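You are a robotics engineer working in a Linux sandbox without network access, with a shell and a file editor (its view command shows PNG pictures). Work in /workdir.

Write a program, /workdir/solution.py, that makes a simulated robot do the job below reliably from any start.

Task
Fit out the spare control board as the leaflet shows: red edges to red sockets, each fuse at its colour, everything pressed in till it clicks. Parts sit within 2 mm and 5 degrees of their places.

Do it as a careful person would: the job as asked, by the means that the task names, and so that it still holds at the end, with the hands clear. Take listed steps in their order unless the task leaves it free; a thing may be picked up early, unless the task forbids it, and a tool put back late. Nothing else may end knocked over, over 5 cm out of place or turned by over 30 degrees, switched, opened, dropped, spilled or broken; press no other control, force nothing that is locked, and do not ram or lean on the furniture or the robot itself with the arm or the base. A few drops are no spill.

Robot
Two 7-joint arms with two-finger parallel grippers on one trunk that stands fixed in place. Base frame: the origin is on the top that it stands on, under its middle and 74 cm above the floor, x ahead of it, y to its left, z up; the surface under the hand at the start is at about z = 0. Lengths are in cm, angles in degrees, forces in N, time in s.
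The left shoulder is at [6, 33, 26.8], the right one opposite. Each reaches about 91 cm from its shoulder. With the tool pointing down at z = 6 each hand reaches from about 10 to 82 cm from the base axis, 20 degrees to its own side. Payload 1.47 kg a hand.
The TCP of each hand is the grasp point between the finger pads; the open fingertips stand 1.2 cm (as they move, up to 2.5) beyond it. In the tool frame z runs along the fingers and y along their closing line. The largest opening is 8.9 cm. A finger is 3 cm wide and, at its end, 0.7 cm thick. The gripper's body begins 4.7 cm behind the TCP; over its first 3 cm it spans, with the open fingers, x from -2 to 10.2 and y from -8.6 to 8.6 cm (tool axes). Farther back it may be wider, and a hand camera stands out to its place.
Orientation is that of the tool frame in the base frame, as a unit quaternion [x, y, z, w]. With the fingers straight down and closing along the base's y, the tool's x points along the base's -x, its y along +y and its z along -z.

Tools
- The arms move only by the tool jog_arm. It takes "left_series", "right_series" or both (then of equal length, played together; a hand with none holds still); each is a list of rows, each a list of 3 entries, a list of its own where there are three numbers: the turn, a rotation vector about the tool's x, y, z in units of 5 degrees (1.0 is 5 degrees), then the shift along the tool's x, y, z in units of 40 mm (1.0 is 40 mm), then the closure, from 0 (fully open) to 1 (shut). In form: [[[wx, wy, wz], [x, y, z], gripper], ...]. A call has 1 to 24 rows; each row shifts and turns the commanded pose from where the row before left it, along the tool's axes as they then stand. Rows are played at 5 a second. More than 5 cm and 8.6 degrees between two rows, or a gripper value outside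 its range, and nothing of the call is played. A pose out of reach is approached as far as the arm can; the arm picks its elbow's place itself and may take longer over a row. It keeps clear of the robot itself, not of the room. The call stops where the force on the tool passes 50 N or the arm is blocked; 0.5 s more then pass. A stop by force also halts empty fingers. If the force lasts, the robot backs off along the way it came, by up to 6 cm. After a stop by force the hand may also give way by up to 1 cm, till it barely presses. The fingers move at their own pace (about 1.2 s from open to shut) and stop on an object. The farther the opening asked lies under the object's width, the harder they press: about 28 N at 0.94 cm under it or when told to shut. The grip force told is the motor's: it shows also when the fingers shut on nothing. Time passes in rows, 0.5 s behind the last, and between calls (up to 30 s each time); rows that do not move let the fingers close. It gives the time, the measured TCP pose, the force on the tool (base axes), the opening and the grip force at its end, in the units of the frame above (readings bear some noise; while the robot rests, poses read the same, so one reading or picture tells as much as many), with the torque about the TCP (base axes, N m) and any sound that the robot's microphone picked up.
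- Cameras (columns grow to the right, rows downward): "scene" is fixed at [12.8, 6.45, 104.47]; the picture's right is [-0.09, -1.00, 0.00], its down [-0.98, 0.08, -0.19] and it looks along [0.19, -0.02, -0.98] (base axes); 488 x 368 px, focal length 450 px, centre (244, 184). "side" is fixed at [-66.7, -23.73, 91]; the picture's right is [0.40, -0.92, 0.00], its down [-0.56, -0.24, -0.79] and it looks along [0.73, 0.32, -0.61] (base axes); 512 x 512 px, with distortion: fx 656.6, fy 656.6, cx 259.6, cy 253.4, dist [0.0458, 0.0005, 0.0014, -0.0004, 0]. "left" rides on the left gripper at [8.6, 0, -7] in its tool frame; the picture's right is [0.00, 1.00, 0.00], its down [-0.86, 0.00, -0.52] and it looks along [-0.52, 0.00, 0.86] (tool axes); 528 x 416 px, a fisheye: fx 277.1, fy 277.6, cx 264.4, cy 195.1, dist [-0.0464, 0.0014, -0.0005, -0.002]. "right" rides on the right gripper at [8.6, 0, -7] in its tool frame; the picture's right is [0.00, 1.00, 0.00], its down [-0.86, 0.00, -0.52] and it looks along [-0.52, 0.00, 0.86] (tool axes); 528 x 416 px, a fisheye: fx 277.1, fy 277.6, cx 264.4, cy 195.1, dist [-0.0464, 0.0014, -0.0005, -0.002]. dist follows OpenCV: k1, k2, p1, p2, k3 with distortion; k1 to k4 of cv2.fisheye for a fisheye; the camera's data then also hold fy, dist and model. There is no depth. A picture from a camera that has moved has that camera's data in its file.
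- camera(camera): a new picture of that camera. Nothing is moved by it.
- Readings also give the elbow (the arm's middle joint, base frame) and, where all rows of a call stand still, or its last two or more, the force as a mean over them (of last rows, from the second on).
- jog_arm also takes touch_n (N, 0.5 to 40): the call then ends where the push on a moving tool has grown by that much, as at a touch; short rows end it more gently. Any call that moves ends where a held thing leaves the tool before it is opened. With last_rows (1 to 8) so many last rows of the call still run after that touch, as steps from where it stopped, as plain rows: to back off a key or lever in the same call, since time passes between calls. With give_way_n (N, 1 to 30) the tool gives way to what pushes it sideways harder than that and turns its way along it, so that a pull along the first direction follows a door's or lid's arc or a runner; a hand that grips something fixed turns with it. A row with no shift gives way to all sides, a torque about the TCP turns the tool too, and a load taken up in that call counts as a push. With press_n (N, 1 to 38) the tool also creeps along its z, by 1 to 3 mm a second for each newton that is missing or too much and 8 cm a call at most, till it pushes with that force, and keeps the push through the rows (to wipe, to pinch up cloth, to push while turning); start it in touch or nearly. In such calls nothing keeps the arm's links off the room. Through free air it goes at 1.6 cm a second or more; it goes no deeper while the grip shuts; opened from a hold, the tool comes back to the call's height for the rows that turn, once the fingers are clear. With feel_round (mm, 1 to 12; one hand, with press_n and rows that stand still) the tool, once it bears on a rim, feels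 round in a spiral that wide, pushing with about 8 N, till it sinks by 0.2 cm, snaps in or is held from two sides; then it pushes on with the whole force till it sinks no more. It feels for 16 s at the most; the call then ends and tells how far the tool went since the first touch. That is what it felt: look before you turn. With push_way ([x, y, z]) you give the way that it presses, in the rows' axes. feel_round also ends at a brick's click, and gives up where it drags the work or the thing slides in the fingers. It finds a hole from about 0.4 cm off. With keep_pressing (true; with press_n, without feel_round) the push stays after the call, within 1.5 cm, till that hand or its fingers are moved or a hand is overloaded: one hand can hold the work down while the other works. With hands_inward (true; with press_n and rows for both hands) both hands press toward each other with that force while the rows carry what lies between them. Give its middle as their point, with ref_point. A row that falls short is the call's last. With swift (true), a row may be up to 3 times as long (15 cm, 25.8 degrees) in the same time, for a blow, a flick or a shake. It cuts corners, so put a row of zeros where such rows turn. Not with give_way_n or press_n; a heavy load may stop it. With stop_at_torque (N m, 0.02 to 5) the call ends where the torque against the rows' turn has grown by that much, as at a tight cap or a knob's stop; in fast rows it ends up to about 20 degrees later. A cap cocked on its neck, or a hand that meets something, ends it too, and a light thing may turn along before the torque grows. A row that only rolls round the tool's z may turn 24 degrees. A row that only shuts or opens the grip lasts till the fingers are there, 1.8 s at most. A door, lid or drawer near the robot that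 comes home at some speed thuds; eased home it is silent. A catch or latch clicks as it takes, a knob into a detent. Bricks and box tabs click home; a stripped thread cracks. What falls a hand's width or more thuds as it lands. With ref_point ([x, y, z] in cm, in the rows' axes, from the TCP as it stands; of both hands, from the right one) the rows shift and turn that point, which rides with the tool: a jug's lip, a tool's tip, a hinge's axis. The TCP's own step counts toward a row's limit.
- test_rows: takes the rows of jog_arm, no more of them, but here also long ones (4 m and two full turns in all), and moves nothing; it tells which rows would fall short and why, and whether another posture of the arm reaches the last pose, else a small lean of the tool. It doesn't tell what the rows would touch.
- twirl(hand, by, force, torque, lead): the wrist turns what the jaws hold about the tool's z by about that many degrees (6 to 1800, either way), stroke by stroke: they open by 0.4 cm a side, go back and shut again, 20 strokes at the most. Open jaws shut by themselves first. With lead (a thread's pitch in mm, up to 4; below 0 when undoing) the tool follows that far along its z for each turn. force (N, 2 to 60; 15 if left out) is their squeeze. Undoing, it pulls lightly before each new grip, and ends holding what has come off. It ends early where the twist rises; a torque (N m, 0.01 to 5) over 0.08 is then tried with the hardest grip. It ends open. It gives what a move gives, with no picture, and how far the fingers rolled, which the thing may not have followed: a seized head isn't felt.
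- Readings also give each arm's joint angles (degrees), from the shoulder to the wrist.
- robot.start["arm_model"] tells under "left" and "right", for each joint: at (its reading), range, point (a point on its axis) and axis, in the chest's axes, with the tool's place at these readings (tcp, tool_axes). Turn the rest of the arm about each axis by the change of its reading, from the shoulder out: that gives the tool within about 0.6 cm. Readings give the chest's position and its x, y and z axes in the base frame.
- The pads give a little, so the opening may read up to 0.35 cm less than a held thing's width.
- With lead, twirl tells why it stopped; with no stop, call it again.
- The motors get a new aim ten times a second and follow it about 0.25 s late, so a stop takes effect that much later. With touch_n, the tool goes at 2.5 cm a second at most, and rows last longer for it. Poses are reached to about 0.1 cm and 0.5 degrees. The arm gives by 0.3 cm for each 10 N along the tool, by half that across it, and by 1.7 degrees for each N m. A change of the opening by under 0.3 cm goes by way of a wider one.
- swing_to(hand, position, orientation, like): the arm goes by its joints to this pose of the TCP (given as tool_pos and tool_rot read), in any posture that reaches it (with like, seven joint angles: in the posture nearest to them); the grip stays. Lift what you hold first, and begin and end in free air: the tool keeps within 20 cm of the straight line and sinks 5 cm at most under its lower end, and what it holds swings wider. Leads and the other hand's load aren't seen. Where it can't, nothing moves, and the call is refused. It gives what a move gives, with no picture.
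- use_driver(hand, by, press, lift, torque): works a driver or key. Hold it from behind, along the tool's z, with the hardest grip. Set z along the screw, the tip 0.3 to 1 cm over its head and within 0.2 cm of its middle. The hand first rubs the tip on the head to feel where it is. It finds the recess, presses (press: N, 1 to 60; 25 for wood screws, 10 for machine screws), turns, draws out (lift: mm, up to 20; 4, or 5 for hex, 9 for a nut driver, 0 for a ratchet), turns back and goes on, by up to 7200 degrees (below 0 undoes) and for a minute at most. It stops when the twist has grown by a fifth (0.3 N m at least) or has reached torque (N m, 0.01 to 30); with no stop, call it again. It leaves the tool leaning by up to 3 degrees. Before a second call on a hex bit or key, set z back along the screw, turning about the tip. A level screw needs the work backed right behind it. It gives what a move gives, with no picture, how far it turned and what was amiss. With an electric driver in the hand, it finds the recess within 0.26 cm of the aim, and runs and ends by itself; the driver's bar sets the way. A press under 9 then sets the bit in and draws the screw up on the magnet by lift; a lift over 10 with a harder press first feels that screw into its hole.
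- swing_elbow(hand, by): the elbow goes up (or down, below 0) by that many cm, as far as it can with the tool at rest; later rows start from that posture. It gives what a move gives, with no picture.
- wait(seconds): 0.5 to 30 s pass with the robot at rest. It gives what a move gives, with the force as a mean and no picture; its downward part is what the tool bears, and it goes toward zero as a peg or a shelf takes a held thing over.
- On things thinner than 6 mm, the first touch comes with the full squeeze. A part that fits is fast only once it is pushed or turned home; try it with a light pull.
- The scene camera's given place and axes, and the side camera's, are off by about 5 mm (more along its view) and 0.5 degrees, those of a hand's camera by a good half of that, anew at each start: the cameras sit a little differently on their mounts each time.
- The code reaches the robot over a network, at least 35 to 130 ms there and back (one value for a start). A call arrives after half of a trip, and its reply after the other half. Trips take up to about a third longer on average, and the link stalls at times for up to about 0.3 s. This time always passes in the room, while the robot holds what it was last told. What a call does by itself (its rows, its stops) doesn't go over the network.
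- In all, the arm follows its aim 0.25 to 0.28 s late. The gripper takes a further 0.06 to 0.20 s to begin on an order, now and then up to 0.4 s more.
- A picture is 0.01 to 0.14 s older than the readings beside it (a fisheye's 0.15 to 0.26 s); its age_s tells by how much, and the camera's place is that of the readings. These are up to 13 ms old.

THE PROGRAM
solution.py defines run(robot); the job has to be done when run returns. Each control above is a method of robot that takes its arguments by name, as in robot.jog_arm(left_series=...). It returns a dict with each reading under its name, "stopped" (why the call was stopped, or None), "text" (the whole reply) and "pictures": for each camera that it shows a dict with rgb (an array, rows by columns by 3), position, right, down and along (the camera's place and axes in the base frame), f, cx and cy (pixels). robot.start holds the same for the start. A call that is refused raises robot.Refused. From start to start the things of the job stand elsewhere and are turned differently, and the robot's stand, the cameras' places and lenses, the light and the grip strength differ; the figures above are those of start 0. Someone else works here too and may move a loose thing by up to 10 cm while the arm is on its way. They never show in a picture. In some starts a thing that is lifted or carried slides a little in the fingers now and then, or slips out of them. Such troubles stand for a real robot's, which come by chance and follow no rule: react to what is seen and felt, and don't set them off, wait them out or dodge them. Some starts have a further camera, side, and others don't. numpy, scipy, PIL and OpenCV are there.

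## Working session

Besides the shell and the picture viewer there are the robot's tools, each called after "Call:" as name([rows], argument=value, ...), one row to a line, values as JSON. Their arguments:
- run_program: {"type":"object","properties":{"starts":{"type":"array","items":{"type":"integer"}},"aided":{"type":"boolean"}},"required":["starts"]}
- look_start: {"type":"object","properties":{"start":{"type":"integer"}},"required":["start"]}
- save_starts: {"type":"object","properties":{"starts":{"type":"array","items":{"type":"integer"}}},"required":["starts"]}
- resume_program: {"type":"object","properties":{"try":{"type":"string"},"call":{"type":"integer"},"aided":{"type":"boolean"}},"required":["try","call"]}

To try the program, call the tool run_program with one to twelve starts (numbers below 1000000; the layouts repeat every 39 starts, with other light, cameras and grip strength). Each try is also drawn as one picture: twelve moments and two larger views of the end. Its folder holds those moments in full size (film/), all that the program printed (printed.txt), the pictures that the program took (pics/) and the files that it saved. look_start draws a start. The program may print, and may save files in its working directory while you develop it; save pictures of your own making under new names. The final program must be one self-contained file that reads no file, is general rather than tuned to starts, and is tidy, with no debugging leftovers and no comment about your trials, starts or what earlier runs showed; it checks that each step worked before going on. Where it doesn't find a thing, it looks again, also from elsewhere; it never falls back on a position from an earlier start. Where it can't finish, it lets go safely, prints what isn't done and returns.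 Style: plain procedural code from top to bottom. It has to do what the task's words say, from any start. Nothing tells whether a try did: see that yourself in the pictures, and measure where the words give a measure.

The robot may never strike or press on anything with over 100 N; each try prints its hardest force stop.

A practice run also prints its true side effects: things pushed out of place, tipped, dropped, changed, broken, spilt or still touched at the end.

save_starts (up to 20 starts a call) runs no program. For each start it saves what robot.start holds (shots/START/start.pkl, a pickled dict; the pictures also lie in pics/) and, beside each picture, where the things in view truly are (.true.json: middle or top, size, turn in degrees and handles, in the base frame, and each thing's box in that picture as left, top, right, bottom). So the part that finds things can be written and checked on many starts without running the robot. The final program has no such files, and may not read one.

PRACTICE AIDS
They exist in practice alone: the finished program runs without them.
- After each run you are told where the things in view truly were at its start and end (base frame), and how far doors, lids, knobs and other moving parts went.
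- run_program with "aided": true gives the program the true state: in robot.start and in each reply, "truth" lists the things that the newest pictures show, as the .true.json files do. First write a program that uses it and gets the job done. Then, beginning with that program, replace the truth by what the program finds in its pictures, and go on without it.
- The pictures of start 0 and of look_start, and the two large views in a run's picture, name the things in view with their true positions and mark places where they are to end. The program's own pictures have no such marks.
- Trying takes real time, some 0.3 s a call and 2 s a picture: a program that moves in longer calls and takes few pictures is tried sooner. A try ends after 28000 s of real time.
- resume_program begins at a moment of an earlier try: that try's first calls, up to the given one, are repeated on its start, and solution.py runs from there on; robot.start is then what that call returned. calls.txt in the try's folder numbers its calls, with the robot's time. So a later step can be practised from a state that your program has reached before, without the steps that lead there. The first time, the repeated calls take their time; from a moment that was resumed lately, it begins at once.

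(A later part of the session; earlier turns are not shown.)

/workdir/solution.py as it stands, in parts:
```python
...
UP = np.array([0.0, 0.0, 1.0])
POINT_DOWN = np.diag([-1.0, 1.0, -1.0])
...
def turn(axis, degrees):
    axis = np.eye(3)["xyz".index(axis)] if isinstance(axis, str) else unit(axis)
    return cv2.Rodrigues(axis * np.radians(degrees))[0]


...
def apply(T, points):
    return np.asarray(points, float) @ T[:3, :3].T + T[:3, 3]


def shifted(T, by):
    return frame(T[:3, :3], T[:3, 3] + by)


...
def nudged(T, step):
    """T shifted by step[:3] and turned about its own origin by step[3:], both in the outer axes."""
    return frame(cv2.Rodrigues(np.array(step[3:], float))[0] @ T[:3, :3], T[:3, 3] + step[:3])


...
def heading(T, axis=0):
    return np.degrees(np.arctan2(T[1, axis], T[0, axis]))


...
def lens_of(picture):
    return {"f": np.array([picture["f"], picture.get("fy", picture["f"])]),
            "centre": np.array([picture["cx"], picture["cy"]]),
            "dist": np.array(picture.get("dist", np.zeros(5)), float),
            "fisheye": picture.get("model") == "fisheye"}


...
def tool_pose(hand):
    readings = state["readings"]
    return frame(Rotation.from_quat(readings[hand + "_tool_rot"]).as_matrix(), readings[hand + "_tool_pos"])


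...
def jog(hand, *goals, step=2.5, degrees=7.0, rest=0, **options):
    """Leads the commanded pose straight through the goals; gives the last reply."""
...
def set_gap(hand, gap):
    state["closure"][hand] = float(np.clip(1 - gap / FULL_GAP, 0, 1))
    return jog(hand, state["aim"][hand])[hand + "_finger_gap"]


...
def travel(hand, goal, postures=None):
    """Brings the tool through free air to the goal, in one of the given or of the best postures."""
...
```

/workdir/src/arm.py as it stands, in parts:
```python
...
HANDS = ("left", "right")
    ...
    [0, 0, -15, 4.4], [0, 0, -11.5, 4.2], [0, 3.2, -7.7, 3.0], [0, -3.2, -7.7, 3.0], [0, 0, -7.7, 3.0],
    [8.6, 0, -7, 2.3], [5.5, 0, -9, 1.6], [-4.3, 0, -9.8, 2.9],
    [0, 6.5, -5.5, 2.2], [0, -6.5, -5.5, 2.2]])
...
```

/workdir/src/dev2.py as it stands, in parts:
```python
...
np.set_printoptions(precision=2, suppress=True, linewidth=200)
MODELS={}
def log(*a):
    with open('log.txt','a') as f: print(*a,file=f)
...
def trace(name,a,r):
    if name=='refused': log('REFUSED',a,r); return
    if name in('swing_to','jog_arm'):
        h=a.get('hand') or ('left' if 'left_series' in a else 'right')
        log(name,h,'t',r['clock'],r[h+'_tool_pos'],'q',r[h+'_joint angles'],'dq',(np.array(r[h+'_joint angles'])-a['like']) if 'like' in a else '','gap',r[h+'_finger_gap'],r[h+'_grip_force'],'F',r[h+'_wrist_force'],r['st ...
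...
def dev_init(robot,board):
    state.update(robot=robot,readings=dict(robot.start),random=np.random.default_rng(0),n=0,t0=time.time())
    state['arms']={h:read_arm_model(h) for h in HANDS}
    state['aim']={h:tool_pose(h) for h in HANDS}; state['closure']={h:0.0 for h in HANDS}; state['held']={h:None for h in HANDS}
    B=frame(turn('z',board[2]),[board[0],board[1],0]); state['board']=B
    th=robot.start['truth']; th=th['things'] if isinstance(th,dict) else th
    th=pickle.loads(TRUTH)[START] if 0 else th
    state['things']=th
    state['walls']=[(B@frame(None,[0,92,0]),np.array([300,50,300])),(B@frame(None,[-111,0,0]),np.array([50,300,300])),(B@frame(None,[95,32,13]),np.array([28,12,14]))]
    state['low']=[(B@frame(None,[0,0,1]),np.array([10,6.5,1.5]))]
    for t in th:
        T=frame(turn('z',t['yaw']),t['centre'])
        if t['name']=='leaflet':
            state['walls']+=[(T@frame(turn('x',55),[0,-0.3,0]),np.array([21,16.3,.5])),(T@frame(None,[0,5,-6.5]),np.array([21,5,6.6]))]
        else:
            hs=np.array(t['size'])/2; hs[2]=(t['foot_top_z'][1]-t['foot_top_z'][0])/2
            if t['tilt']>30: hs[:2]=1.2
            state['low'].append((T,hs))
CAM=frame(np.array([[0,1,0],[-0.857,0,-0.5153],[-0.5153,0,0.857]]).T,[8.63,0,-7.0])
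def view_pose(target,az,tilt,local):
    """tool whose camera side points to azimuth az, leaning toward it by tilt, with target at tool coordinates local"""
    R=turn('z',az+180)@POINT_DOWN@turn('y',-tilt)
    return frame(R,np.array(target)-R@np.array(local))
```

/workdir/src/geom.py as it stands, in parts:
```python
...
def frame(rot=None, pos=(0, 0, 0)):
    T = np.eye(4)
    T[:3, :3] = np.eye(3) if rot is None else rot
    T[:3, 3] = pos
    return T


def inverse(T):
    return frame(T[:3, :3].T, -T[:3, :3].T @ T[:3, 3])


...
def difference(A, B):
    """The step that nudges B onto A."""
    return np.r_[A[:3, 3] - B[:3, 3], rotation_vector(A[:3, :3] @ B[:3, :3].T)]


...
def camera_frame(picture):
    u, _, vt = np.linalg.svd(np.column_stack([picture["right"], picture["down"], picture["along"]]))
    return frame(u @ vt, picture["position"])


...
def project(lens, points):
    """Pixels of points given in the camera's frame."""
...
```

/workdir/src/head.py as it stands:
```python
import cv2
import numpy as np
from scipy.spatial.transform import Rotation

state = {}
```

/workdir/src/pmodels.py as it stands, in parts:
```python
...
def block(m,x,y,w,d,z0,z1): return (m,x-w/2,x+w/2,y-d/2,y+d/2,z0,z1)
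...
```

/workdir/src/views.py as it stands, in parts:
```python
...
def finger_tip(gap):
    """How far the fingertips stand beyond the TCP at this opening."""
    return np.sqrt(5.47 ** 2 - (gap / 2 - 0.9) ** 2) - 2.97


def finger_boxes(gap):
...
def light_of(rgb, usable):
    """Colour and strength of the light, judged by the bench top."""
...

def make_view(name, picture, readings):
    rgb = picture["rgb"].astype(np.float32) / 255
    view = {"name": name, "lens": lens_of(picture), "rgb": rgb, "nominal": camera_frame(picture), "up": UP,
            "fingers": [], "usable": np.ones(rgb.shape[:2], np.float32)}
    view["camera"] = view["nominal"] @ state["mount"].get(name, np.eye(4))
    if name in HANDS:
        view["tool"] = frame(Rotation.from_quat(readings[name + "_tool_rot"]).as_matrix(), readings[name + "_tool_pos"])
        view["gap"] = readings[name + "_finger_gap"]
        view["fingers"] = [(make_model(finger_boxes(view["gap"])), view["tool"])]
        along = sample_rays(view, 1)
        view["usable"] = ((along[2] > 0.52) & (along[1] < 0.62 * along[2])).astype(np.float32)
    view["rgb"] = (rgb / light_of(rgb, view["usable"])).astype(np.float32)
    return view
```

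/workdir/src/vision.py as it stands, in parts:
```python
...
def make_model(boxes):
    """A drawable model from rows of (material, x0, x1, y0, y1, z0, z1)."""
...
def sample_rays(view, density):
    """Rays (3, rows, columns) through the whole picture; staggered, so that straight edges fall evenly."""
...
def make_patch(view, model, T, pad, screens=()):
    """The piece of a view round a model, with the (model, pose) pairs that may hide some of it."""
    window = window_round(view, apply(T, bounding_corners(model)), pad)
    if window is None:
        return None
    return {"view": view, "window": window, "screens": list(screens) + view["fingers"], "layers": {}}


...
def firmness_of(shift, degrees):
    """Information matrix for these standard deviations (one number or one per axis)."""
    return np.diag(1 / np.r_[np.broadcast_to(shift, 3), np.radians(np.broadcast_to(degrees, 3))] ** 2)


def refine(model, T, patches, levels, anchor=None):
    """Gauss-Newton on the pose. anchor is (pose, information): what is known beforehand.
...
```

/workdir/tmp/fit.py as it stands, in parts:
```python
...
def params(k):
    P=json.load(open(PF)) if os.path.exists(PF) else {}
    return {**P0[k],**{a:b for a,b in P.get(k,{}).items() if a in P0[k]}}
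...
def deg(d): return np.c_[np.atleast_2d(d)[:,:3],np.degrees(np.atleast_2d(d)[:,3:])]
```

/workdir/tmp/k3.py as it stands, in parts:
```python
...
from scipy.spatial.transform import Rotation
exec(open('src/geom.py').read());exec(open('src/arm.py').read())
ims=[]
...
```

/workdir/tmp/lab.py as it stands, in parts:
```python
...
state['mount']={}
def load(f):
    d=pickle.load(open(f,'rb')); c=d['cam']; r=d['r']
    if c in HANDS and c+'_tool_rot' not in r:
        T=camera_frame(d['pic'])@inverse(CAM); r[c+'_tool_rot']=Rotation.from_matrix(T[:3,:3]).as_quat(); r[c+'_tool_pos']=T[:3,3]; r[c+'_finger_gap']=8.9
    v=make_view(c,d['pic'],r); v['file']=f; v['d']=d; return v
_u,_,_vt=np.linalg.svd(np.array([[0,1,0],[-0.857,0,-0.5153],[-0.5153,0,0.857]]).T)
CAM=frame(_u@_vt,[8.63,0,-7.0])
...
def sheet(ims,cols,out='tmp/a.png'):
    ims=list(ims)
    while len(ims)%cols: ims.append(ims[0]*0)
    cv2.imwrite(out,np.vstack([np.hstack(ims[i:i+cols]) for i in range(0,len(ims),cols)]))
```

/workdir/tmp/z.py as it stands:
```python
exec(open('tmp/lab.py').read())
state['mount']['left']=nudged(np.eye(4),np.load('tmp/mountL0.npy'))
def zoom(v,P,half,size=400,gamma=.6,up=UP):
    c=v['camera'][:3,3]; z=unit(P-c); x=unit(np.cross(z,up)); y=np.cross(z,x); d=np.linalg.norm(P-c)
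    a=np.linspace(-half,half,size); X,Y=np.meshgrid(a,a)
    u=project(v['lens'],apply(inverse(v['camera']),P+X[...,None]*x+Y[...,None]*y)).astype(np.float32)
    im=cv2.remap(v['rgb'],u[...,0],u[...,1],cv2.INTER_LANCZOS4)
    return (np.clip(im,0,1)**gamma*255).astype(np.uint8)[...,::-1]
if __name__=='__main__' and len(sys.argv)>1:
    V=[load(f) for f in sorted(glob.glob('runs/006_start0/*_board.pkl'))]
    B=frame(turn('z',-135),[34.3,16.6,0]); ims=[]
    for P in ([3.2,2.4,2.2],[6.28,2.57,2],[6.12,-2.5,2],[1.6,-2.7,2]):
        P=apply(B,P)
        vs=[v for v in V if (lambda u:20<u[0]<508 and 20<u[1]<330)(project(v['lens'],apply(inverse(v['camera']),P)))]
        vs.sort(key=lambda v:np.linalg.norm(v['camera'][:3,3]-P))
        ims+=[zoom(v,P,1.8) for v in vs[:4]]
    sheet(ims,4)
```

```bash
cd /workdir && df -h . | tail -1; du -sh runs/*; ls runs/007_start0/pics | head -12; cat runs/007_start0/pics/003*.json; echo; head -12 runs/007_start0/calls.txt | cut -c1-200; tail -1 runs/008_start0/log.txt | tail -c 30
python - <<'E'
import pickle,numpy as np
exec(open('/workdir/src/head.py').read());exec(open('/workdir/src/geom.py').read())
for s in (0,1,2,5,12,25):
    d=pickle.load(open(f'/workdir/shots/{s}/start.pkl','rb'))
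    for h in('left','right'):
        T=frame(Rotation.from_quat(d[h+'_tool_rot']).as_matrix(),d[h+'_tool_pos']); p=d['pictures'][h]; M=inverse(T)@camera_frame(p)
        print(s,h,M[:3,3].round(3),M[:3,2].round(4),M[:3,0].round(4),p['f'],p['cx'],p['cy'],p['rgb'].shape,p['dist'])
E
```

```text
/dev/vda        252G  1.8G   80G   3% /
25M	runs/003_start0
29M	runs/004_start0
28M	runs/005_start0
65M	runs/006_start0
38M	runs/007_start0
5.3M	runs/008_start0
000_left.json
000_left.png
000_right.json
000_right.png
000_scene.json
000_scene.png
000_side.json
000_side.png
003_left.json
003_left.png
006_left.json
006_left.png
{"position": [31.72, 19.09, 13.51], "right": [0.7042, 0.71, 0.001], "down": [0.6092, -0.6047, 0.5131], "along": [0.3649, -0.3607, -0.8584], "f": 277.1, "cx": 264.4, "cy": 195.1, "fy": 277.6, "dist": [-0.0464, 0.0014, -0.0005, -0.002], "model": "fisheye", "age_s": 0.205}
1 1.9 s swing_to
2 3.9 s swing_to
3 4.0 s camera
4 5.6 s wait
5 5.6 s camera
6 7.0 s jog_arm
7 7.1 s camera
8 8.7 s wait
9 8.8 s camera
10 10.2 s jog_arm
11 10.2 s camera
12 11.8 s wait
 [-0.3, 0.8, -0.5]   real 160
0 left [ 8.66  0.01 -6.95] [-5.152e-01  8.000e-04  8.571e-01] [ 1.1e-03  1.0e+00 -2.0e-04] 277.1 264.4 195.1 (416, 528, 3) [-0.0464  0.0014 -0.0005 -0.002 ]
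0 right [ 8.68 -0.02 -7.07] [-5.153e-01  5.000e-04  8.570e-01] [ 7.e-04  1.e+00 -1.e-04] 277.1 264.4 195.1 (416, 528, 3) [-0.0464  0.0014 -0.0005 -0.002 ]
1 left [ 8.64  0.   -6.96] [-0.5166 -0.0009  0.8562] [-6.e-04  1.e+00  7.e-04] 277.1 264.4 195.1 (416, 528, 3) [-0.0464  0.0014 -0.0005 -0.002 ]
1 right [ 8.68  0.01 -7.08] [-5.164e-01 -8.000e-04  8.564e-01] [-5.e-04  1.e+00  6.e-04] 277.1 264.4 195.1 (416, 528, 3) [-0.0464  0.0014 -0.0005 -0.002 ]
2 left [ 8.61 -0.02 -6.93] [-5.17e-01  5.00e-04  8.56e-01] [ 6.e-04  1.e+00 -3.e-04] 277.1 264.4 195.1 (416, 528, 3) [-0.0464  0.0014 -0.0005 -0.002 ]
2 right [ 8.6  -0.08 -7.09] [-5.167e-01  6.000e-04  8.561e-01] [ 6.e-04  1.e+00 -3.e-04] 277.1 264.4 195.1 (416, 528, 3) [-0.0464  0.0014 -0.0005 -0.002 ]
5 left [ 8.62  0.02 -6.95] [-5.162e-01 -5.000e-04  8.565e-01] [-3.e-04  1.e+00  4.e-04] 277.1 264.4 195.1 (416, 528, 3) [-0.0464  0.0014 -0.0005 -0.002 ]
5 right [ 8.68  0.02 -7.1 ] [-5.165e-01 -6.000e-04  8.563e-01] [-3.e-04  1.e+00  5.e-04] 277.1 264.4 195.1 (416, 528, 3) [-0.0464  0.0014 -0.0005 -0.002 ]
12 left [ 8.62  -0.027 -6.98 ] [-0.5171  0.001   0.8559] [ 1.8e-03  1.0e+00 -1.0e-04] 277.1 264.4 195.1 (416, 528, 3) [-0.0464  0.0014 -0.0005 -0.002 ]
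12 right [ 8.55e+00 -7.00e-03 -7.06e+00] [-0.5177  0.0011  0.8556] [ 1.7e-03  1.0e+00 -2.0e-04] 277.1 264.4 195.1 (416, 528, 3) [-0.0464  0.0014 -0.0005 -0.002 ]
25 left [ 8.65 -0.01 -6.98] [-5.180e-01 -2.000e-04  8.554e-01] [5.e-04 1.e+00 5.e-04] 277.1 264.4 195.1 (416, 528, 3) [-0.0464  0.0014 -0.0005 -0.002 ]
25 right [ 8.68 -0.06 -7.11] [-5.183e-01 -3.000e-04  8.552e-01] [2.e-04 1.e+00 4.e-04] 277.1 264.4 195.1 (416, 528, 3) [-0.0464  0.0014 -0.0005 -0.002 ]
```

```bash
cd /workdir && cat > tmp/f8.py <<'E'
exec(open('tmp/fit.py').read())
for f in sorted(glob.glob('runs/007_start0/v*.pkl')):
    v=load(f)
    if v['d']['tag'] in('waited','far','yaw'): print(v['d']['tag'],deg(difference(inverse(v['tool'])@v['nominal'],CAM)),v['tool'][:3,3])
E
python tmp/f8.py
```

```text
waited [[-0.019 -0.002 -0.003  0.109  0.063 -0.074]] [37.84 13.07  6.47]
waited [[ 0.002 -0.009  0.017  0.091  0.056 -0.082]] [37.69 13.08  6.54]
waited [[-0.012 -0.024  0.007  0.106  0.06  -0.072]] [37.73 13.06  6.43]
far [[ 0.004  0.005  0.03   0.099  0.007 -0.139]] [37.77 13.12  5.43]
far [[ 0.025 -0.017  0.03   0.091  0.006 -0.128]] [37.81 13.15  4.49]
far [[ 0.019  0.004  0.016  0.047 -0.117 -0.073]] [37.8  13.14  3.54]
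far [[ 0.011 -0.002  0.     0.077  0.008 -0.118]] [40.89 13.08  3.44]
far [[ 0.004 -0.001  0.02   0.119  0.015 -0.028]] [40.83 15.99  3.44]
far [[ 0.027 -0.025  0.028  0.02  -0.042 -0.105]] [35.09 16.08  3.55]
far [[ 0.025  0.009  0.059  0.104 -0.081  0.008]] [34.76 12.76  3.68]
far [[ 0.011 -0.031  0.02   0.084  0.008 -0.102]] [37.85 13.11  6.36]
yaw [[ 0.002 -0.026 -0.001  0.096  0.031 -0.14 ]] [37.85 13.11  6.37]
yaw [[ 0.001 -0.026 -0.004  0.159 -0.089 -0.11 ]] [37.83 13.11  6.41]
yaw [[-0.004 -0.035  0.011  0.034 -0.25  -0.095]] [37.86 13.08  6.42]
yaw [[-0.01  -0.021  0.037  0.062 -0.291 -0.003]] [37.81 13.09  6.37]
yaw [[-0.015 -0.035  0.013 -0.072 -0.269 -0.159]] [37.78 13.1   6.4 ]
yaw [[-0.005  0.003  0.007  0.037  0.059 -0.033]] [37.78 13.03  6.42]
```

```bash
cd /workdir && python - <<'E'
s=open('src/views.py').read()
s=s[:s.index('def make_view')]+'''def make_view(name, picture):
    rgb = picture["rgb"].astype(np.float32) / 255
    view = {"name": name, "lens": lens_of(picture), "rgb": rgb, "nominal": camera_frame(picture), "up": UP,
            "fingers": [], "usable": np.ones(rgb.shape[:2], np.float32)}
    view["camera"] = view["nominal"] @ state["mount"].get(name, np.eye(4))
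    if name in HANDS:
        view["tool"] = view["nominal"] @ inverse(state["camera_in_tool"][name])
        view["gap"] = state["readings"][name + "_finger_gap"]
        view["fingers"] = [(make_model(finger_boxes(view["gap"])), view["tool"])]
        along = sample_rays(view, 1)
        view["usable"] = ((along[2] > 0.52) & (along[1] < 0.62 * along[2])).astype(np.float32)
    view["rgb"] = (rgb / light_of(rgb, view["usable"])).astype(np.float32)
    return view


def look(hand, settle=0.7):
    time.sleep(settle)
    picture = state["robot"].camera(camera=hand)["pictures"][hand]
    view = make_view(hand, picture)
    trace("picture", picture, view)
    return view


def fit(model, T, views, levels, anchor=None, screens=(), pad=10):
    patches = [patch for patch in (make_patch(view, model, T, pad, screens) for view in views) if patch]
    return refine(model, T, patches, levels, anchor)


def calibrate():
    """Solves for the board's pose and the cameras' mounts from all sightings of the board."""
    for _ in range(3):
        H, g = np.zeros((18, 18)), np.zeros(18)
        H[:6, :6] = firmness_of([5, 5, 0.04], [0.1, 0.1, 10])
        flat = frame(turn("z", heading(state["board"])), state["board"][:3, 3] * [1, 1, 0])
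        g[:6] = H[:6, :6] @ difference(flat, state["board"])
        for i, hand in enumerate(HANDS):
            own = np.s_[6 + 6 * i:12 + 6 * i]
            H[own, own] = firmness_of(0.25, 0.4)
            g[own] = H[own, own] @ difference(np.eye(4), state["mount"][hand])
            for nominal, seen, information in state["sightings"][hand]:
                camera = nominal @ state["mount"][hand]
                lever = np.cross(np.eye(3), state["board"][:3, 3] - camera[:3, 3])
                J = np.zeros((6, 18))
                J[:, :6] = np.eye(6)
                J[:, own] = -np.block([[np.eye(3), -lever], [np.zeros((3, 3)), np.eye(3)]]) @ np.kron(np.eye(2), camera[:3, :3])
                H += J.T @ information @ J
                g += J.T @ information @ difference(camera @ seen, state["board"])
        step = np.linalg.solve(H, g)
        state["board"] = nudged(state["board"], step[:6])
        for i, hand in enumerate(HANDS):
            state["mount"][hand] = state["mount"][hand] @ nudged(np.eye(4), step[6 + 6 * i:12 + 6 * i])


def sight_board(view, levels, screens=()):
    T, results, H = fit(MODELS["board"], state["board"], [view], levels, (state["board"], firmness_of(0.3, 0.5)), screens)
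    spread = np.linalg.inv(H * 0.02 + firmness_of(5, 20)) + np.linalg.inv(firmness_of(0.03, 0.12))
    state["sightings"][view["name"]].append((view["nominal"], inverse(view["camera"]) @ T, np.linalg.inv(spread)))
    return T
'''
s=s.replace("- 2.97","- 2.96")
open('src/views.py','w').write(s)
s=open('src/head.py').read().replace("import cv2","import time\n\nimport cv2"); open('src/head.py','w').write(s)
s=open('src/arm.py').read().replace("[8.6, 0, -7, 2.3], [5.5, 0, -9, 1.6], [-4.3, 0, -9.8, 2.9],","[8.6, 0, -7.5, 1.9], [5.5, 0, -9, 1.6], [-4.0, 0, -9.8, 2.6],"); open('src/arm.py','w').write(s)
s=open('src/dev2.py').read()
s=s.replace("MODELS={}\n","")
s=s.replace("    if name in('swing_to'","""    if name=='picture':
        pickle.dump(dict(pic=a,cam=r['name'],gap=r.get('gap'),cit=state['camera_in_tool'],mount=dict(state['mount']),board=state.get('board'),tag=state.get('tag',''),extra=state.get('extra')),open(f"v{state['n']:03d}_{r['name']}_{state.get('tag','')}.pkl",'wb')); state['n']+=1; return
    if name in('swing_to'""")
s=s.replace("    B=frame(turn('z',board[2])","""    state['mount']={h:np.eye(4) for h in HANDS}; state['sightings']={h:[] for h in HANDS}
    state['camera_in_tool']={h:inverse(tool_pose(h))@camera_frame(robot.start['pictures'][h]) for h in HANDS}
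    B=frame(turn('z',board[2])""")
s+='''
def deg(d): return np.r_[d[:3],np.degrees(d[3:])]
'''
open('src/dev2.py','w').write(s)
s=open('tmp/lab.py').read()
a=s.index('def load'); b=s.index('_u,_,_vt')
s=s[:a]+'''def trace(*a): pass
def load(f,mount=True):
    d=pickle.load(open(f,'rb')); c=d['cam']
    state['camera_in_tool']=d.get('cit',{h:CAM for h in HANDS}); state['readings']={c+'_finger_gap':d['gap'] if 'gap' in d else d['r'].get(c+'_finger_gap',8.9)}
    if mount and 'mount' in d: state['mount']=d['mount']
    v=make_view(c,d['pic']); v['file']=f; v['d']=d; return v
'''+s[b:]
open('tmp/lab.py','w').write(s)
E
cat > mk.py <<'E'
import sys,json
P=json.load(open('tmp/params.json'))
extra="\nfor _k,_v in %r.items(): P0[_k].update({a:b for a,b in _v.items() if a in P0[_k]})\n"%P+"""MODELS={k:make_model(f(P0[k])) for k,f in dict(board=m_board,driver=m_driver,fuse=m_fuse,terminal=m_terminal,radio=m_radio,host=m_host,fan=m_fan).items()}
"""
src=''.join(open(f'src/{f}.py').read()+'\n' for f in 'head geom arm motion vision pmodels views'.split())+extra+open('src/dev2.py').read()+''.join(open(f'src/{f}.py').read() for f in sys.argv[1:])
open('solution.py','w').write(src); compile(src,'s','exec')
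E
cat > src/ex.py <<'E'
ALL=[(ROUGH,4),(MEDIUM,4),(FINE,5)]
def hand_eye(h,yaws=(270,180,90)):
    state['tag']='board'
    for a in yaws:
        if travel(h,view_pose(apply(state['board'],[0,0,1.5]),heading(state['board'])+a,0,(5,0,7))): sight_board(look(h),ALL); calibrate()
    log('mount',deg(difference(state['mount'][h],np.eye(4))),'board',state['board'][:3,3],heading(state['board']))
def seen_goal(h,v,G):
    """goal in reading coordinates for a goal G given in the view's coordinates"""
    return tool_pose(h)@inverse(v['tool'])@G
def pick(h,m,T,g,width,opening=1.2,tag='pick'):
    """g: tool pose in the part's frame"""
    state['tag']=tag; G=T@g; V=[]
    up=frame(None,[0,0,-3.5])
    for P in (shifted(frame(turn('z',60)@G[:3,:3],G[:3,3]),[0,0,4]),shifted(G,[0,0,3])):
        if not V: assert travel(h,P); set_gap(h,width+opening+1)
        else: jog(h,P)
        V.append(look(h))
    T1,res,H=fit(m,T,V,ALL,(T,firmness_of([.3,.3,.1],3))); log('part',deg(difference(T1,T)),[(int(r['cost']),int(r['plain'])) for r in res])
    G=T1@g; goal=seen_goal(h,V[-1],G)
    state['closure'][h]=1-(width+opening)/8.9
    jog(h,shifted(goal,[0,0,1])); jog(h,goal,step=.3,touch_n=6,rest=1)
    v=look(h); T2,res,H=fit(m,T1,[v],[(FINE,4)],(T1,firmness_of(.03,.5)*30)); log('near',deg(difference(T2,T1)),'tool err',deg(difference(v['tool'],G)))
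    log('gap',set_gap(h,0))
    held=inverse(v['tool'])@T2; held[1,3]=held[1,3]-(held@inverse(g)@np.eye(4))[1,3]*0
    v=look(h); T3,res,H=fit(m,T2,[v],ALL[1:],(T2,firmness_of([.1,.1,.02],2)*30)); held=inverse(v['tool'])@T3; log('held',deg(difference(held,inverse(g))))
    jog(h,shifted(state['aim'][h],[0,0,5]))
    return held
def measure(h,m,held,firm=(.03,1)):
    v=look(h); T=v['tool']@held
    T1,res,H=fit(m,T,[v],[(MEDIUM,2),(FINE,4)],(T,firmness_of(*firm)*30))
    B,rb,_=fit(MODELS['board'],state['board'],[v],[(MEDIUM,2),(FINE,3)],(state['board'],firmness_of([.06,.06,.04],.1)*50),[(m,T1)])
    return v,T1,B
E
cat > src/e7.py <<'E'
def run(robot):
    dev_init(robot,(34.33,16.53,-135.1)); h='left'; p=P0['board']
    travel('right',frame(POINT_DOWN,[22,-28,30]))
    hand_eye(h)
    m=MODELS['driver']; T=frame(turn('z',-125),[39.4,32.9,0])
    g=frame(turn('z',180)@POINT_DOWN,[.6,0,1.15+2.51])
    held=pick(h,m,T,g,1.4)
    slot=frame(None,[p['dx']-2*p['dp'],p['dy'],p['zs']])
    assert travel(h,shifted(state['board']@slot@inverse(held),[0,0,3]))
    jog(h,shifted(state['board']@slot@inverse(held),[0,0,.6]))
    state['tag']='hover'; v,T1,B=measure(h,m,held); log('inhand change',deg(difference(inverse(v['tool'])@T1,held)),'board',deg(difference(B,state['board'])))
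    base=seen_goal(h,v,B@slot@inverse(T1)@v['tool'])
    for d in [(0,0),(.06,0),(.12,0),(.18,0),(.25,0),(-.06,0),(-.12,0),(-.18,0),(-.25,0),(0,.06),(0,.12),(0,.18),(0,.25),(0,-.06),(0,-.12),(0,-.18),(0,-.25)]:
        G=shifted(base,B[:3,:3]@np.r_[d,0])
        jog(h,shifted(G,[0,0,.6]),shifted(G,[0,0,.15]),step=.3,rest=2); a=difference(tool_pose(h),base)
        r=jog(h,shifted(G,[0,0,-.42]),step=.1,touch_n=5,rest=1); b=difference(tool_pose(h),base)
        state['tag']='try'; v,T1,B2=measure(h,m,held,(.1,2))
        print(d,'hover',B[:3,:3].T@a[:3],'end',B[:3,:3].T@b[:3],'seen',deg(difference(inverse(B2@slot)@T1,np.eye(4))),bool(r['stopped']),r[h+'_wrist_force'],file=open('try.txt','a'))
        jog(h,shifted(G,[0,0,.6]))
    jog(h,shifted(base,[0,0,.6]),shifted(base,[0,0,.15]),step=.3,rest=2)
    for z in np.arange(0,-1.6,-.1):
        r=jog(h,shifted(base,[0,0,z]),rest=2); print('z',round(z,2),difference(tool_pose(h),base)[:3],r[h+'_wrist_force'],{k:v for k,v in r.items() if 'sound' in k or 'hear' in k},file=open('try.txt','a'))
        if r[h+'_wrist_force'][2]>30: break
    log(r['text']); log(list(r))
    state['tag']='seated'; v,T1,B2=measure(h,m,held,(.1,2)); log('seated',deg(difference(inverse(B2@slot)@T1,np.eye(4))))
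    state['aim'][h]=tool_pose(h); set_gap(h,2.6); jog(h,shifted(tool_pose(h),[0,0,3])); look(h)
E
python mk.py ex e7
```

```text
(no output)
```

Call:
run_program(starts=[0], aided=true)

```text
start 0: the program ran to its end; ended at 153 s after 110 calls; force stops 0; side effects: none; picture: runs/009_start0/film.png
truly, at the start (base frame, cm): axis driver middle [43.5, 8.3, 1.1], turned -58.0 degrees; axis driver middle [45.8, 23.6, 1.7], turned 96.0 degrees; axis driver middle [39.4, 32.9, 1.1], turned -125.0 degrees; axis driver middle [22.0, 18.4, 1.1], turned 117.0 degrees; extruder driver middle [56.2, 22.2, 1.1], turned -82.0 degrees; blade fuse middle [23.9, -17.9, 0.3], turned -15.0 degrees; blade fuse middle [20.1, -19.7, 0.3], turned -130.0 degrees; blade fuse middle [21.9, -5.1, 0.7], turned 121.0 degrees; host module middle [37.6, -0.4, 1.0], turned 65.0 degrees; radio module middle [19.8, 25.8, 0.7], turned 1.0 degrees; terminal block middle [29.8, -5.8, 1.1], turned -139.0 degrees; fan bridge middle [30.7, 37.0, 2.0], turned -116.0 degrees; driver holder middle [51.3, 30.1, 0.7], turned -135.0 degrees; leaflet middle [56.1, -5.2, 13.3], turned -135.0 degrees; module holder middle [20.0, 0.9, 0.7], turned -142.0 degrees
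truly, at the end (base frame, cm): axis driver middle [43.5, 8.3, 1.1], turned -58.0 degrees; axis driver middle [45.8, 23.6, 1.7], turned 96.0 degrees; axis driver middle [40.2, 19.0, 2.9], turned -135.0 degrees; axis driver middle [22.0, 18.4, 1.1], turned 117.0 degrees; extruder driver middle [56.2, 22.2, 1.1], turned -82.0 degrees; blade fuse middle [23.9, -17.9, 0.3], turned -15.0 degrees; blade fuse middle [20.1, -19.7, 0.3], turned -130.0 degrees; blade fuse middle [21.9, -5.1, 0.7], turned 121.0 degrees; host module middle [37.6, -0.4, 1.0], turned 65.0 degrees; radio module middle [19.8, 25.8, 0.7], turned 1.0 degrees; terminal block middle [29.8, -5.8, 1.1], turned -139.0 degrees; fan bridge middle [30.7, 37.0, 2.0], turned -116.0 degrees; driver holder middle [51.3, 30.1, 0.7], turned -135.0 degrees; module holder middle [20.0, 0.9, 0.7], turned -142.0 degrees; leaflet middle [56.1, -5.2, 13.3], turned -135.0 degrees
```

```bash
cd /workdir && d=$(ls -d runs/* | tail -1); cat $d/try.txt; grep -v "^jog_arm\|^swing_to" $d/log.txt; tail -1 $d/log.txt
```

```text
(0, 0) hover [0.02 0.05 0.12] end [ 0.03  0.04 -0.41] seen [ 0.03  0.02 -0.39  0.01 -0.1   0.09] False [2.2, -0.1, 0.8]
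(0.06, 0) hover [ 0.11 -0.01  0.28] end [ 0.05  0.04 -0.34] seen [ 0.03  0.03 -0.33  0.06 -0.01  0.09] False [2.0, -0.3, -1.2]
(0.12, 0) hover [0.18 0.06 0.23] end [ 0.2   0.04 -0.28] seen [ 0.21  0.02 -0.27 -0.01 -0.12  0.03] False [-0.5, -0.5, -0.3]
(0.18, 0) hover [ 0.29 -0.04  0.34] end [ 0.24 -0.08 -0.18] seen [ 0.24 -0.08 -0.17 -0.02 -0.08  0.05] False [-0.3, -0.1, -0.2]
(0.25, 0) hover [ 0.35 -0.04  0.35] end [ 0.34  0.02 -0.22] seen [ 0.35  0.01 -0.19  0.01 -0.14  0.09] False [-0.1, -0.2, 0.4]
(-0.06, 0) hover [ 0.05 -0.03  0.4 ] end [ 0.   -0.02 -0.1 ] seen [-0.01 -0.03 -0.1   0.17 -0.05 -0.01] False [2.4, -2.6, 2.8]
(-0.12, 0) hover [-0.05 -0.02  0.42] end [-0.05 -0.07 -0.07] seen [-0.03 -0.1  -0.05 -0.06 -0.07  0.03] False [1.3, 0.6, 0.2]
(-0.18, 0) hover [-0.09 -0.03  0.44] end [-0.06 -0.1  -0.04] seen [-0.05 -0.11 -0.03 -0.03 -0.04  0.08] False [0.1, 0.0, -1.3]
(-0.25, 0) hover [-0.17 -0.1   0.58] end [-0.05 -0.06 -0.03] seen [-0.06 -0.08 -0.   -0.06 -0.06  0.05] False [0.2, -0.2, -0.1]
(0, 0.06) hover [0.18 0.04 0.49] end [ 0.1   0.02 -0.1 ] seen [ 0.11  0.01 -0.07 -0.02  0.    0.05] False [1.2, 0.6, 0.3]
(0, 0.12) hover [0.11 0.07 0.61] end [0.13 0.04 0.14] seen [ 0.21  0.05  0.06 -0.17  0.97 -0.06] True [-0.3, -0.6, 1.6]
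(0, 0.18) hover [-0.02  0.21  0.15] end [-0.03  0.16 -0.29] seen [ 0.04  0.12 -0.38 -0.14  0.99 -0.05] False [0.5, 0.2, 0.7]
(0, 0.25) hover [-0.01  0.22  0.2 ] end [-0.    0.19  0.07] seen [ 0.08  0.19 -0.01 -0.24  1.01 -0.01] True [-1.2, 0.6, 0.1]
(0, -0.06) hover [0.01 0.02 0.13] end [-0.    0.1  -0.29] seen [ 0.08  0.06 -0.39 -0.14  0.98 -0.09] False [0.0, -0.5, 2.2]
(0, -0.12) hover [ 0.05 -0.12  0.19] end [ 0.03 -0.08  0.15] seen [ 0.1  -0.09  0.05 -0.16  1.04  0.03] True [-0.3, -0.2, 1.2]
(0, -0.18) hover [-0.02 -0.21  0.15] end [-0.02 -0.2   0.16] seen [ 0.07 -0.17  0.04  0.13  0.33 -0.44] True [-0.3, -0.3, 1.7]
(0, -0.25) hover [-0.02 -0.21  0.19] end [-0.02 -0.18  0.14] seen [ 0.04 -0.2   0.05 -0.19  1.04  0.06] True [-0.2, -0.4, 1.1]
z 0.0 [ 0.02 -0.03  0.07] [1.4, 0.0, 0.6] {}
z -0.1 [-0.02 -0.07 -0.1 ] [2.9, -1.8, 0.4] {}
z -0.2 [ 0.02 -0.03 -0.2 ] [2.7, -2.9, 0.1] {}
z -0.3 [ 0.04  0.01 -0.27] [0.7, -2.6, 0.1] {}
z -0.4 [ 0.02 -0.01 -0.28] [2.6, -1.7, 2.7] {}
z -0.5 [ 0.05 -0.06 -0.39] [3.9, -3.8, 2.1] {'heard': 'snap'}
z -0.6 [ 0.05 -0.06 -0.39] [2.1, -1.9, 3.1] {}
z -0.7 [ 0.05 -0.06 -0.39] [-0.1, -1.9, 6.3] {}
z -0.8 [ 0.05 -0.06 -0.39] [-2.2, -0.2, 12.1] {}
z -0.9 [ 0.05 -0.06 -0.39] [-1.7, -0.5, 12.8] {}
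z -1.0 [ 0.05 -0.07 -0.39] [-2.3, -0.7, 15.2] {}
z -1.1 [ 0.05 -0.07 -0.39] [-3.5, -0.2, 17.6] {}
z -1.2 [ 0.05 -0.07 -0.4 ] [-6.3, -2.2, 19.8] {}
z -1.3 [ 0.05 -0.07 -0.41] [-6.4, 1.7, 22.6] {}
z -1.4 [ 0.05 -0.09 -0.45] [-5.0, 1.0, 23.3] {}
z -1.5 [ 0.07 -0.05 -0.51] [-5.2, 3.7, 25.5] {}
mount [-0.   -0.03  0.02 -0.48  0.23  0.15] board [34.3  16.66  0.  ] -134.74901879458528
part [-0.07 -0.02 -0.19  0.6   0.27  0.21] [(298, 823), (241, 1393)]
near [-0.   -0.   -0.    0.   -0.06  0.01] tool err [-0.04  0.1   0.09 -0.12  0.1  -0.21]
gap 1.36
held [ 0.05 -0.07  0.09  0.44 -0.14 -0.29]
inhand change [ 0.    0.    0.    0.05 -0.01  0.03] board [-0.   -0.02 -0.02  0.04  0.01  0.01]
clock: 148.2
left_tool_pos: [39.77, 18.54, 5.42]
left_tool_rot: [-0.384, 0.923, 0.002, 0.001]
left_wrist_force: [-5.2, 3.7, 25.5]
left_mean force: [-5.63, 3.86, 25.09]
left_torque: [0.23, 0.04, 0.02]
left_finger_gap: 1.36
left_grip_force: 27.8
left_joint angles: [35.0, 0.6, -11.7, 149.8, -0.3, 29.7, -111.2]
left_elbow: [11.13, 30.89, 55.66]
right_tool_pos: [22.0, -27.97, 30.01]
right_tool_rot: [-0.001, 1.0, -0.001, -0.001]
right_wrist_force: [0.3, -0.3, 0.4]
right_mean force: [-0.07, -0.07, -0.3]
right_torque: [0.01, -0.04, 0.01]
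right_finger_gap: 8.89
right_grip_force: 0.1
right_joint angles: [19.7, -64.7, -1.1, 149.8, -1.1, 95.0, -161.0]
right_elbow: [-16.86, -41.33, 43.84]
left joints allow a turn about the tool's z of: [60.0, -290.0]
chest position: [-0.01, 0.01, 26.8]
chest axes: [[1.0, 0.0, 0.0003], [0.0, 1.0, 0.0002], [-0.0003, -0.0002, 1.0]]
['stopped', 'text', 'clock', 'left_tool_pos', 'left_tool_rot', 'left_wrist_force', 'left_mean force', 'left_torque', 'left_finger_gap', 'left_grip_force', 'left_joint angles', 'left_elbow', 'right_tool_pos', 'right_tool_rot', 'right_wrist_force', 'right_mean force', 'right_torque', 'right_finger_gap', 'right_grip_force', 'right_joint angles', 'right_elbow', "left joints allow a turn about the tool's z of", 'chest position', 'chest axes', 'truth', 'pictures']
seated [ 0.01  0.09 -0.56  0.26  0.68 -0.05]
jog_arm left t 152.4 [39.66, 18.66, 7.44] q [34.6, -3.0, -11.6, 149.1, -1.2, 34.3, -110.8] dq  gap 2.59 0.0 F [0.3, 0.6, -0.1]   real 191
```

```bash
cd /workdir
python - <<'E'
import json
P=json.load(open('tmp/params.json')); b=P['board']
for k in('z','zs','az','tz','kz','fz'): b[k]=round(b[k]+.165,3)
b.update(z=1.56,zs=2.41,pz=.6); json.dump(P,open('tmp/params.json','w'))
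import pickle,numpy as np
exec(open('/workdir/src/head.py').read());exec(open('/workdir/src/geom.py').read())
T,E,M=pickle.load(open('tmp/board.pkl','rb'))
M['left']=nudged(np.eye(4),np.r_[0.03,0.07,-0.125,np.radians([-.35,0,.35])]); M['right']=np.eye(4)
pickle.dump((T,E,M),open('tmp/board.pkl','wb'))
E
cat > tmp/z3.py <<'E'
exec(open('tmp/fit.py').read())
T,E,state['mount']=pickle.load(open('tmp/board.pkl','rb'))
ims=[zoom(load(f),np.array([30.7,37,2]),7,size=420) for f in sorted(glob.glob(f'runs/006_start0/*_fan.pkl'))]
for k,P in(('dholder',[51.3,30.1,.6]),('mholder',[20,.9,.6])):
    fs=sorted(glob.glob(f'runs/006_start0/*_{k}.pkl'))
    ims+=[zoom(load(f),np.array(P),10,size=420,gamma=1) for f in fs[:3 if k[0]=='m' else 2]]
sheet(ims,4)
E
python tmp/z3.py
```

```text
(no output)
```

View /workdir/tmp/a.png

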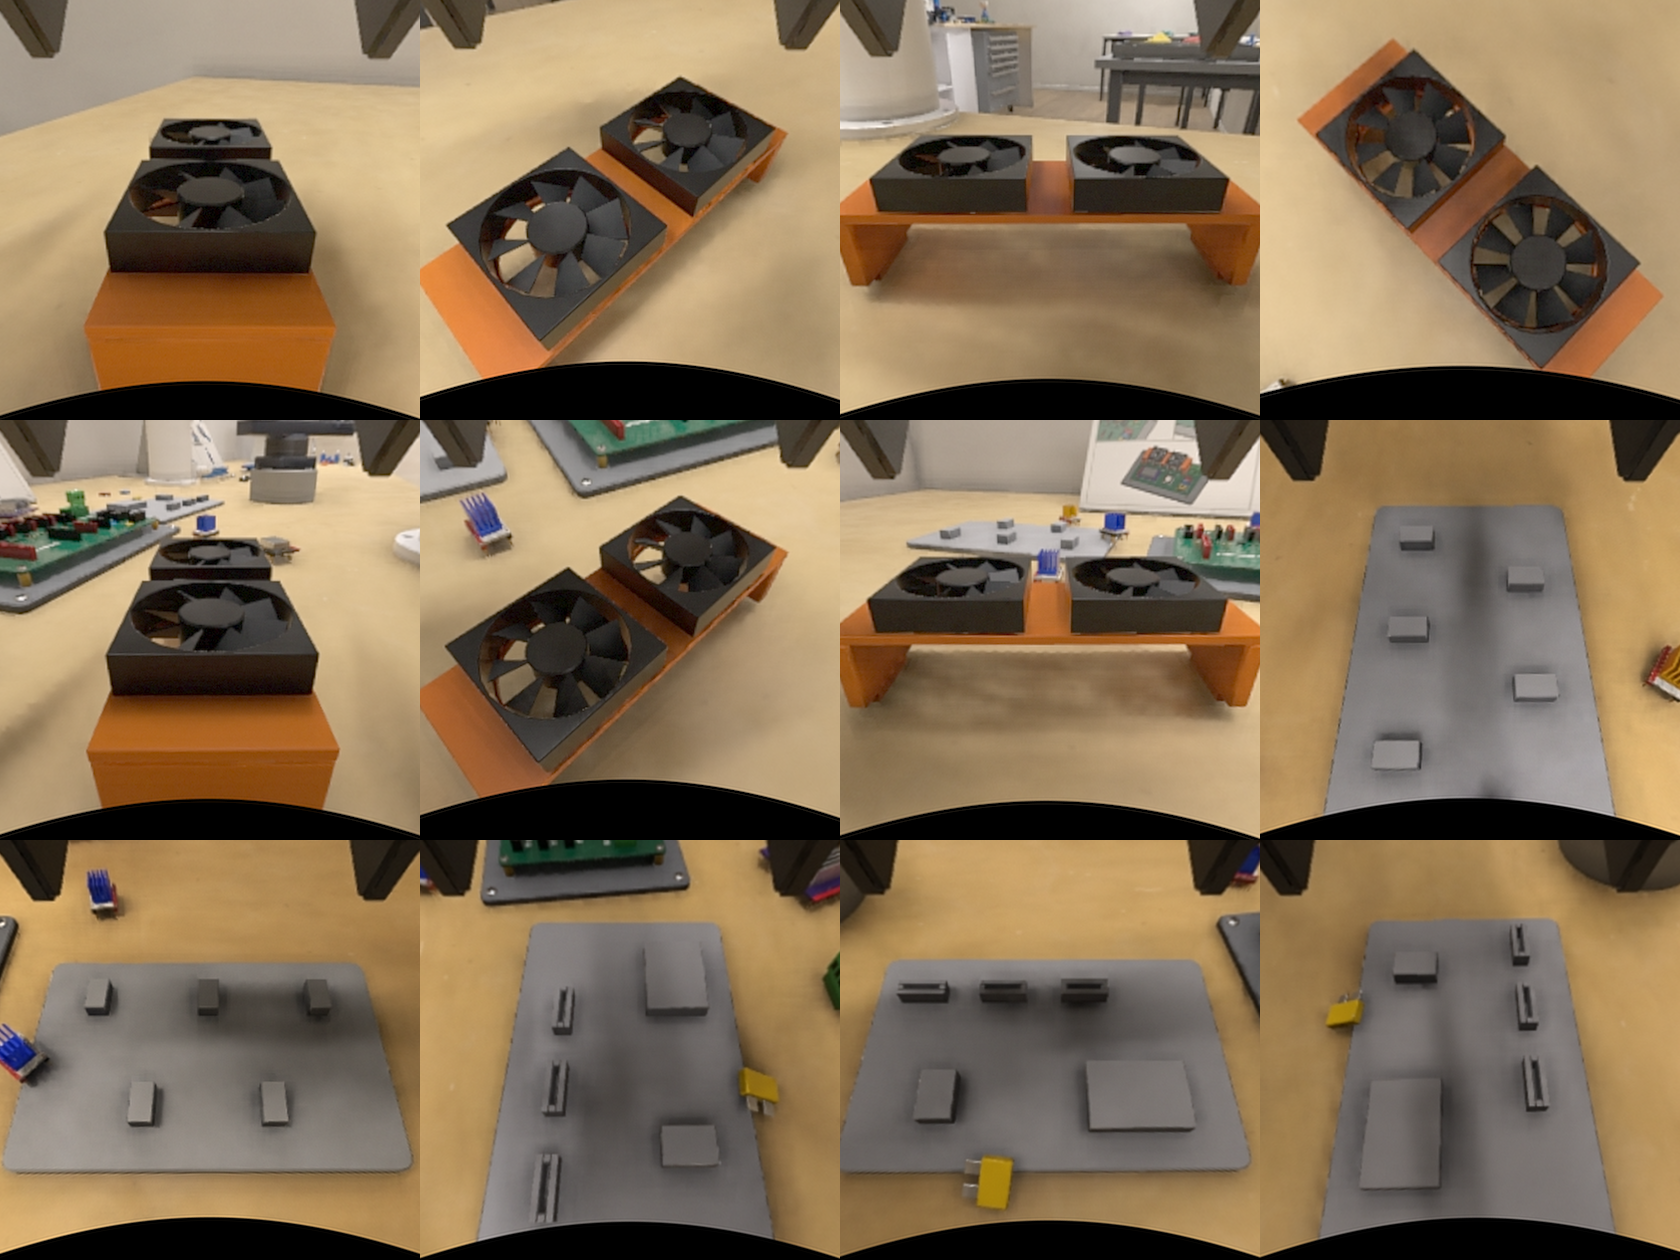

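```bash
cd /workdir && cat > tmp/z4.py <<'E'
exec(open('tmp/fit.py').read())
T,E,state['mount']=pickle.load(open('tmp/board.pkl','rb'))
ims=[]
for k,P,a in(('dholder',[51.3,30.1,0],-135),('mholder',[20,.9,0],-142)):
    v=load(sorted(glob.glob(f'runs/006_start0/*_{k}.pkl'))[1]); X,Y=np.meshgrid(np.arange(-10,10,.04),np.arange(7,-7,-.04))
    u=project(v['lens'],apply(inverse(v['camera'])@frame(turn('z',a),P),np.dstack([X,Y,0*X+1.3]))).astype(np.float32)
    im=(np.clip(cv2.remap(v['rgb'],u[...,0],u[...,1],cv2.INTER_CUBIC),0,1)*255).astype(np.uint8)[...,::-1].copy()
    for x in range(-10,11):
        for y in range(-6,7): cv2.circle(im,(int((x+10)*25),int((7-y)*25)),1,(255,255,0) if x and y else (255,0,255),-1)
    ims.append(im)
sheet(ims,2)
E
python tmp/z4.py
```

```text
(no output)
```

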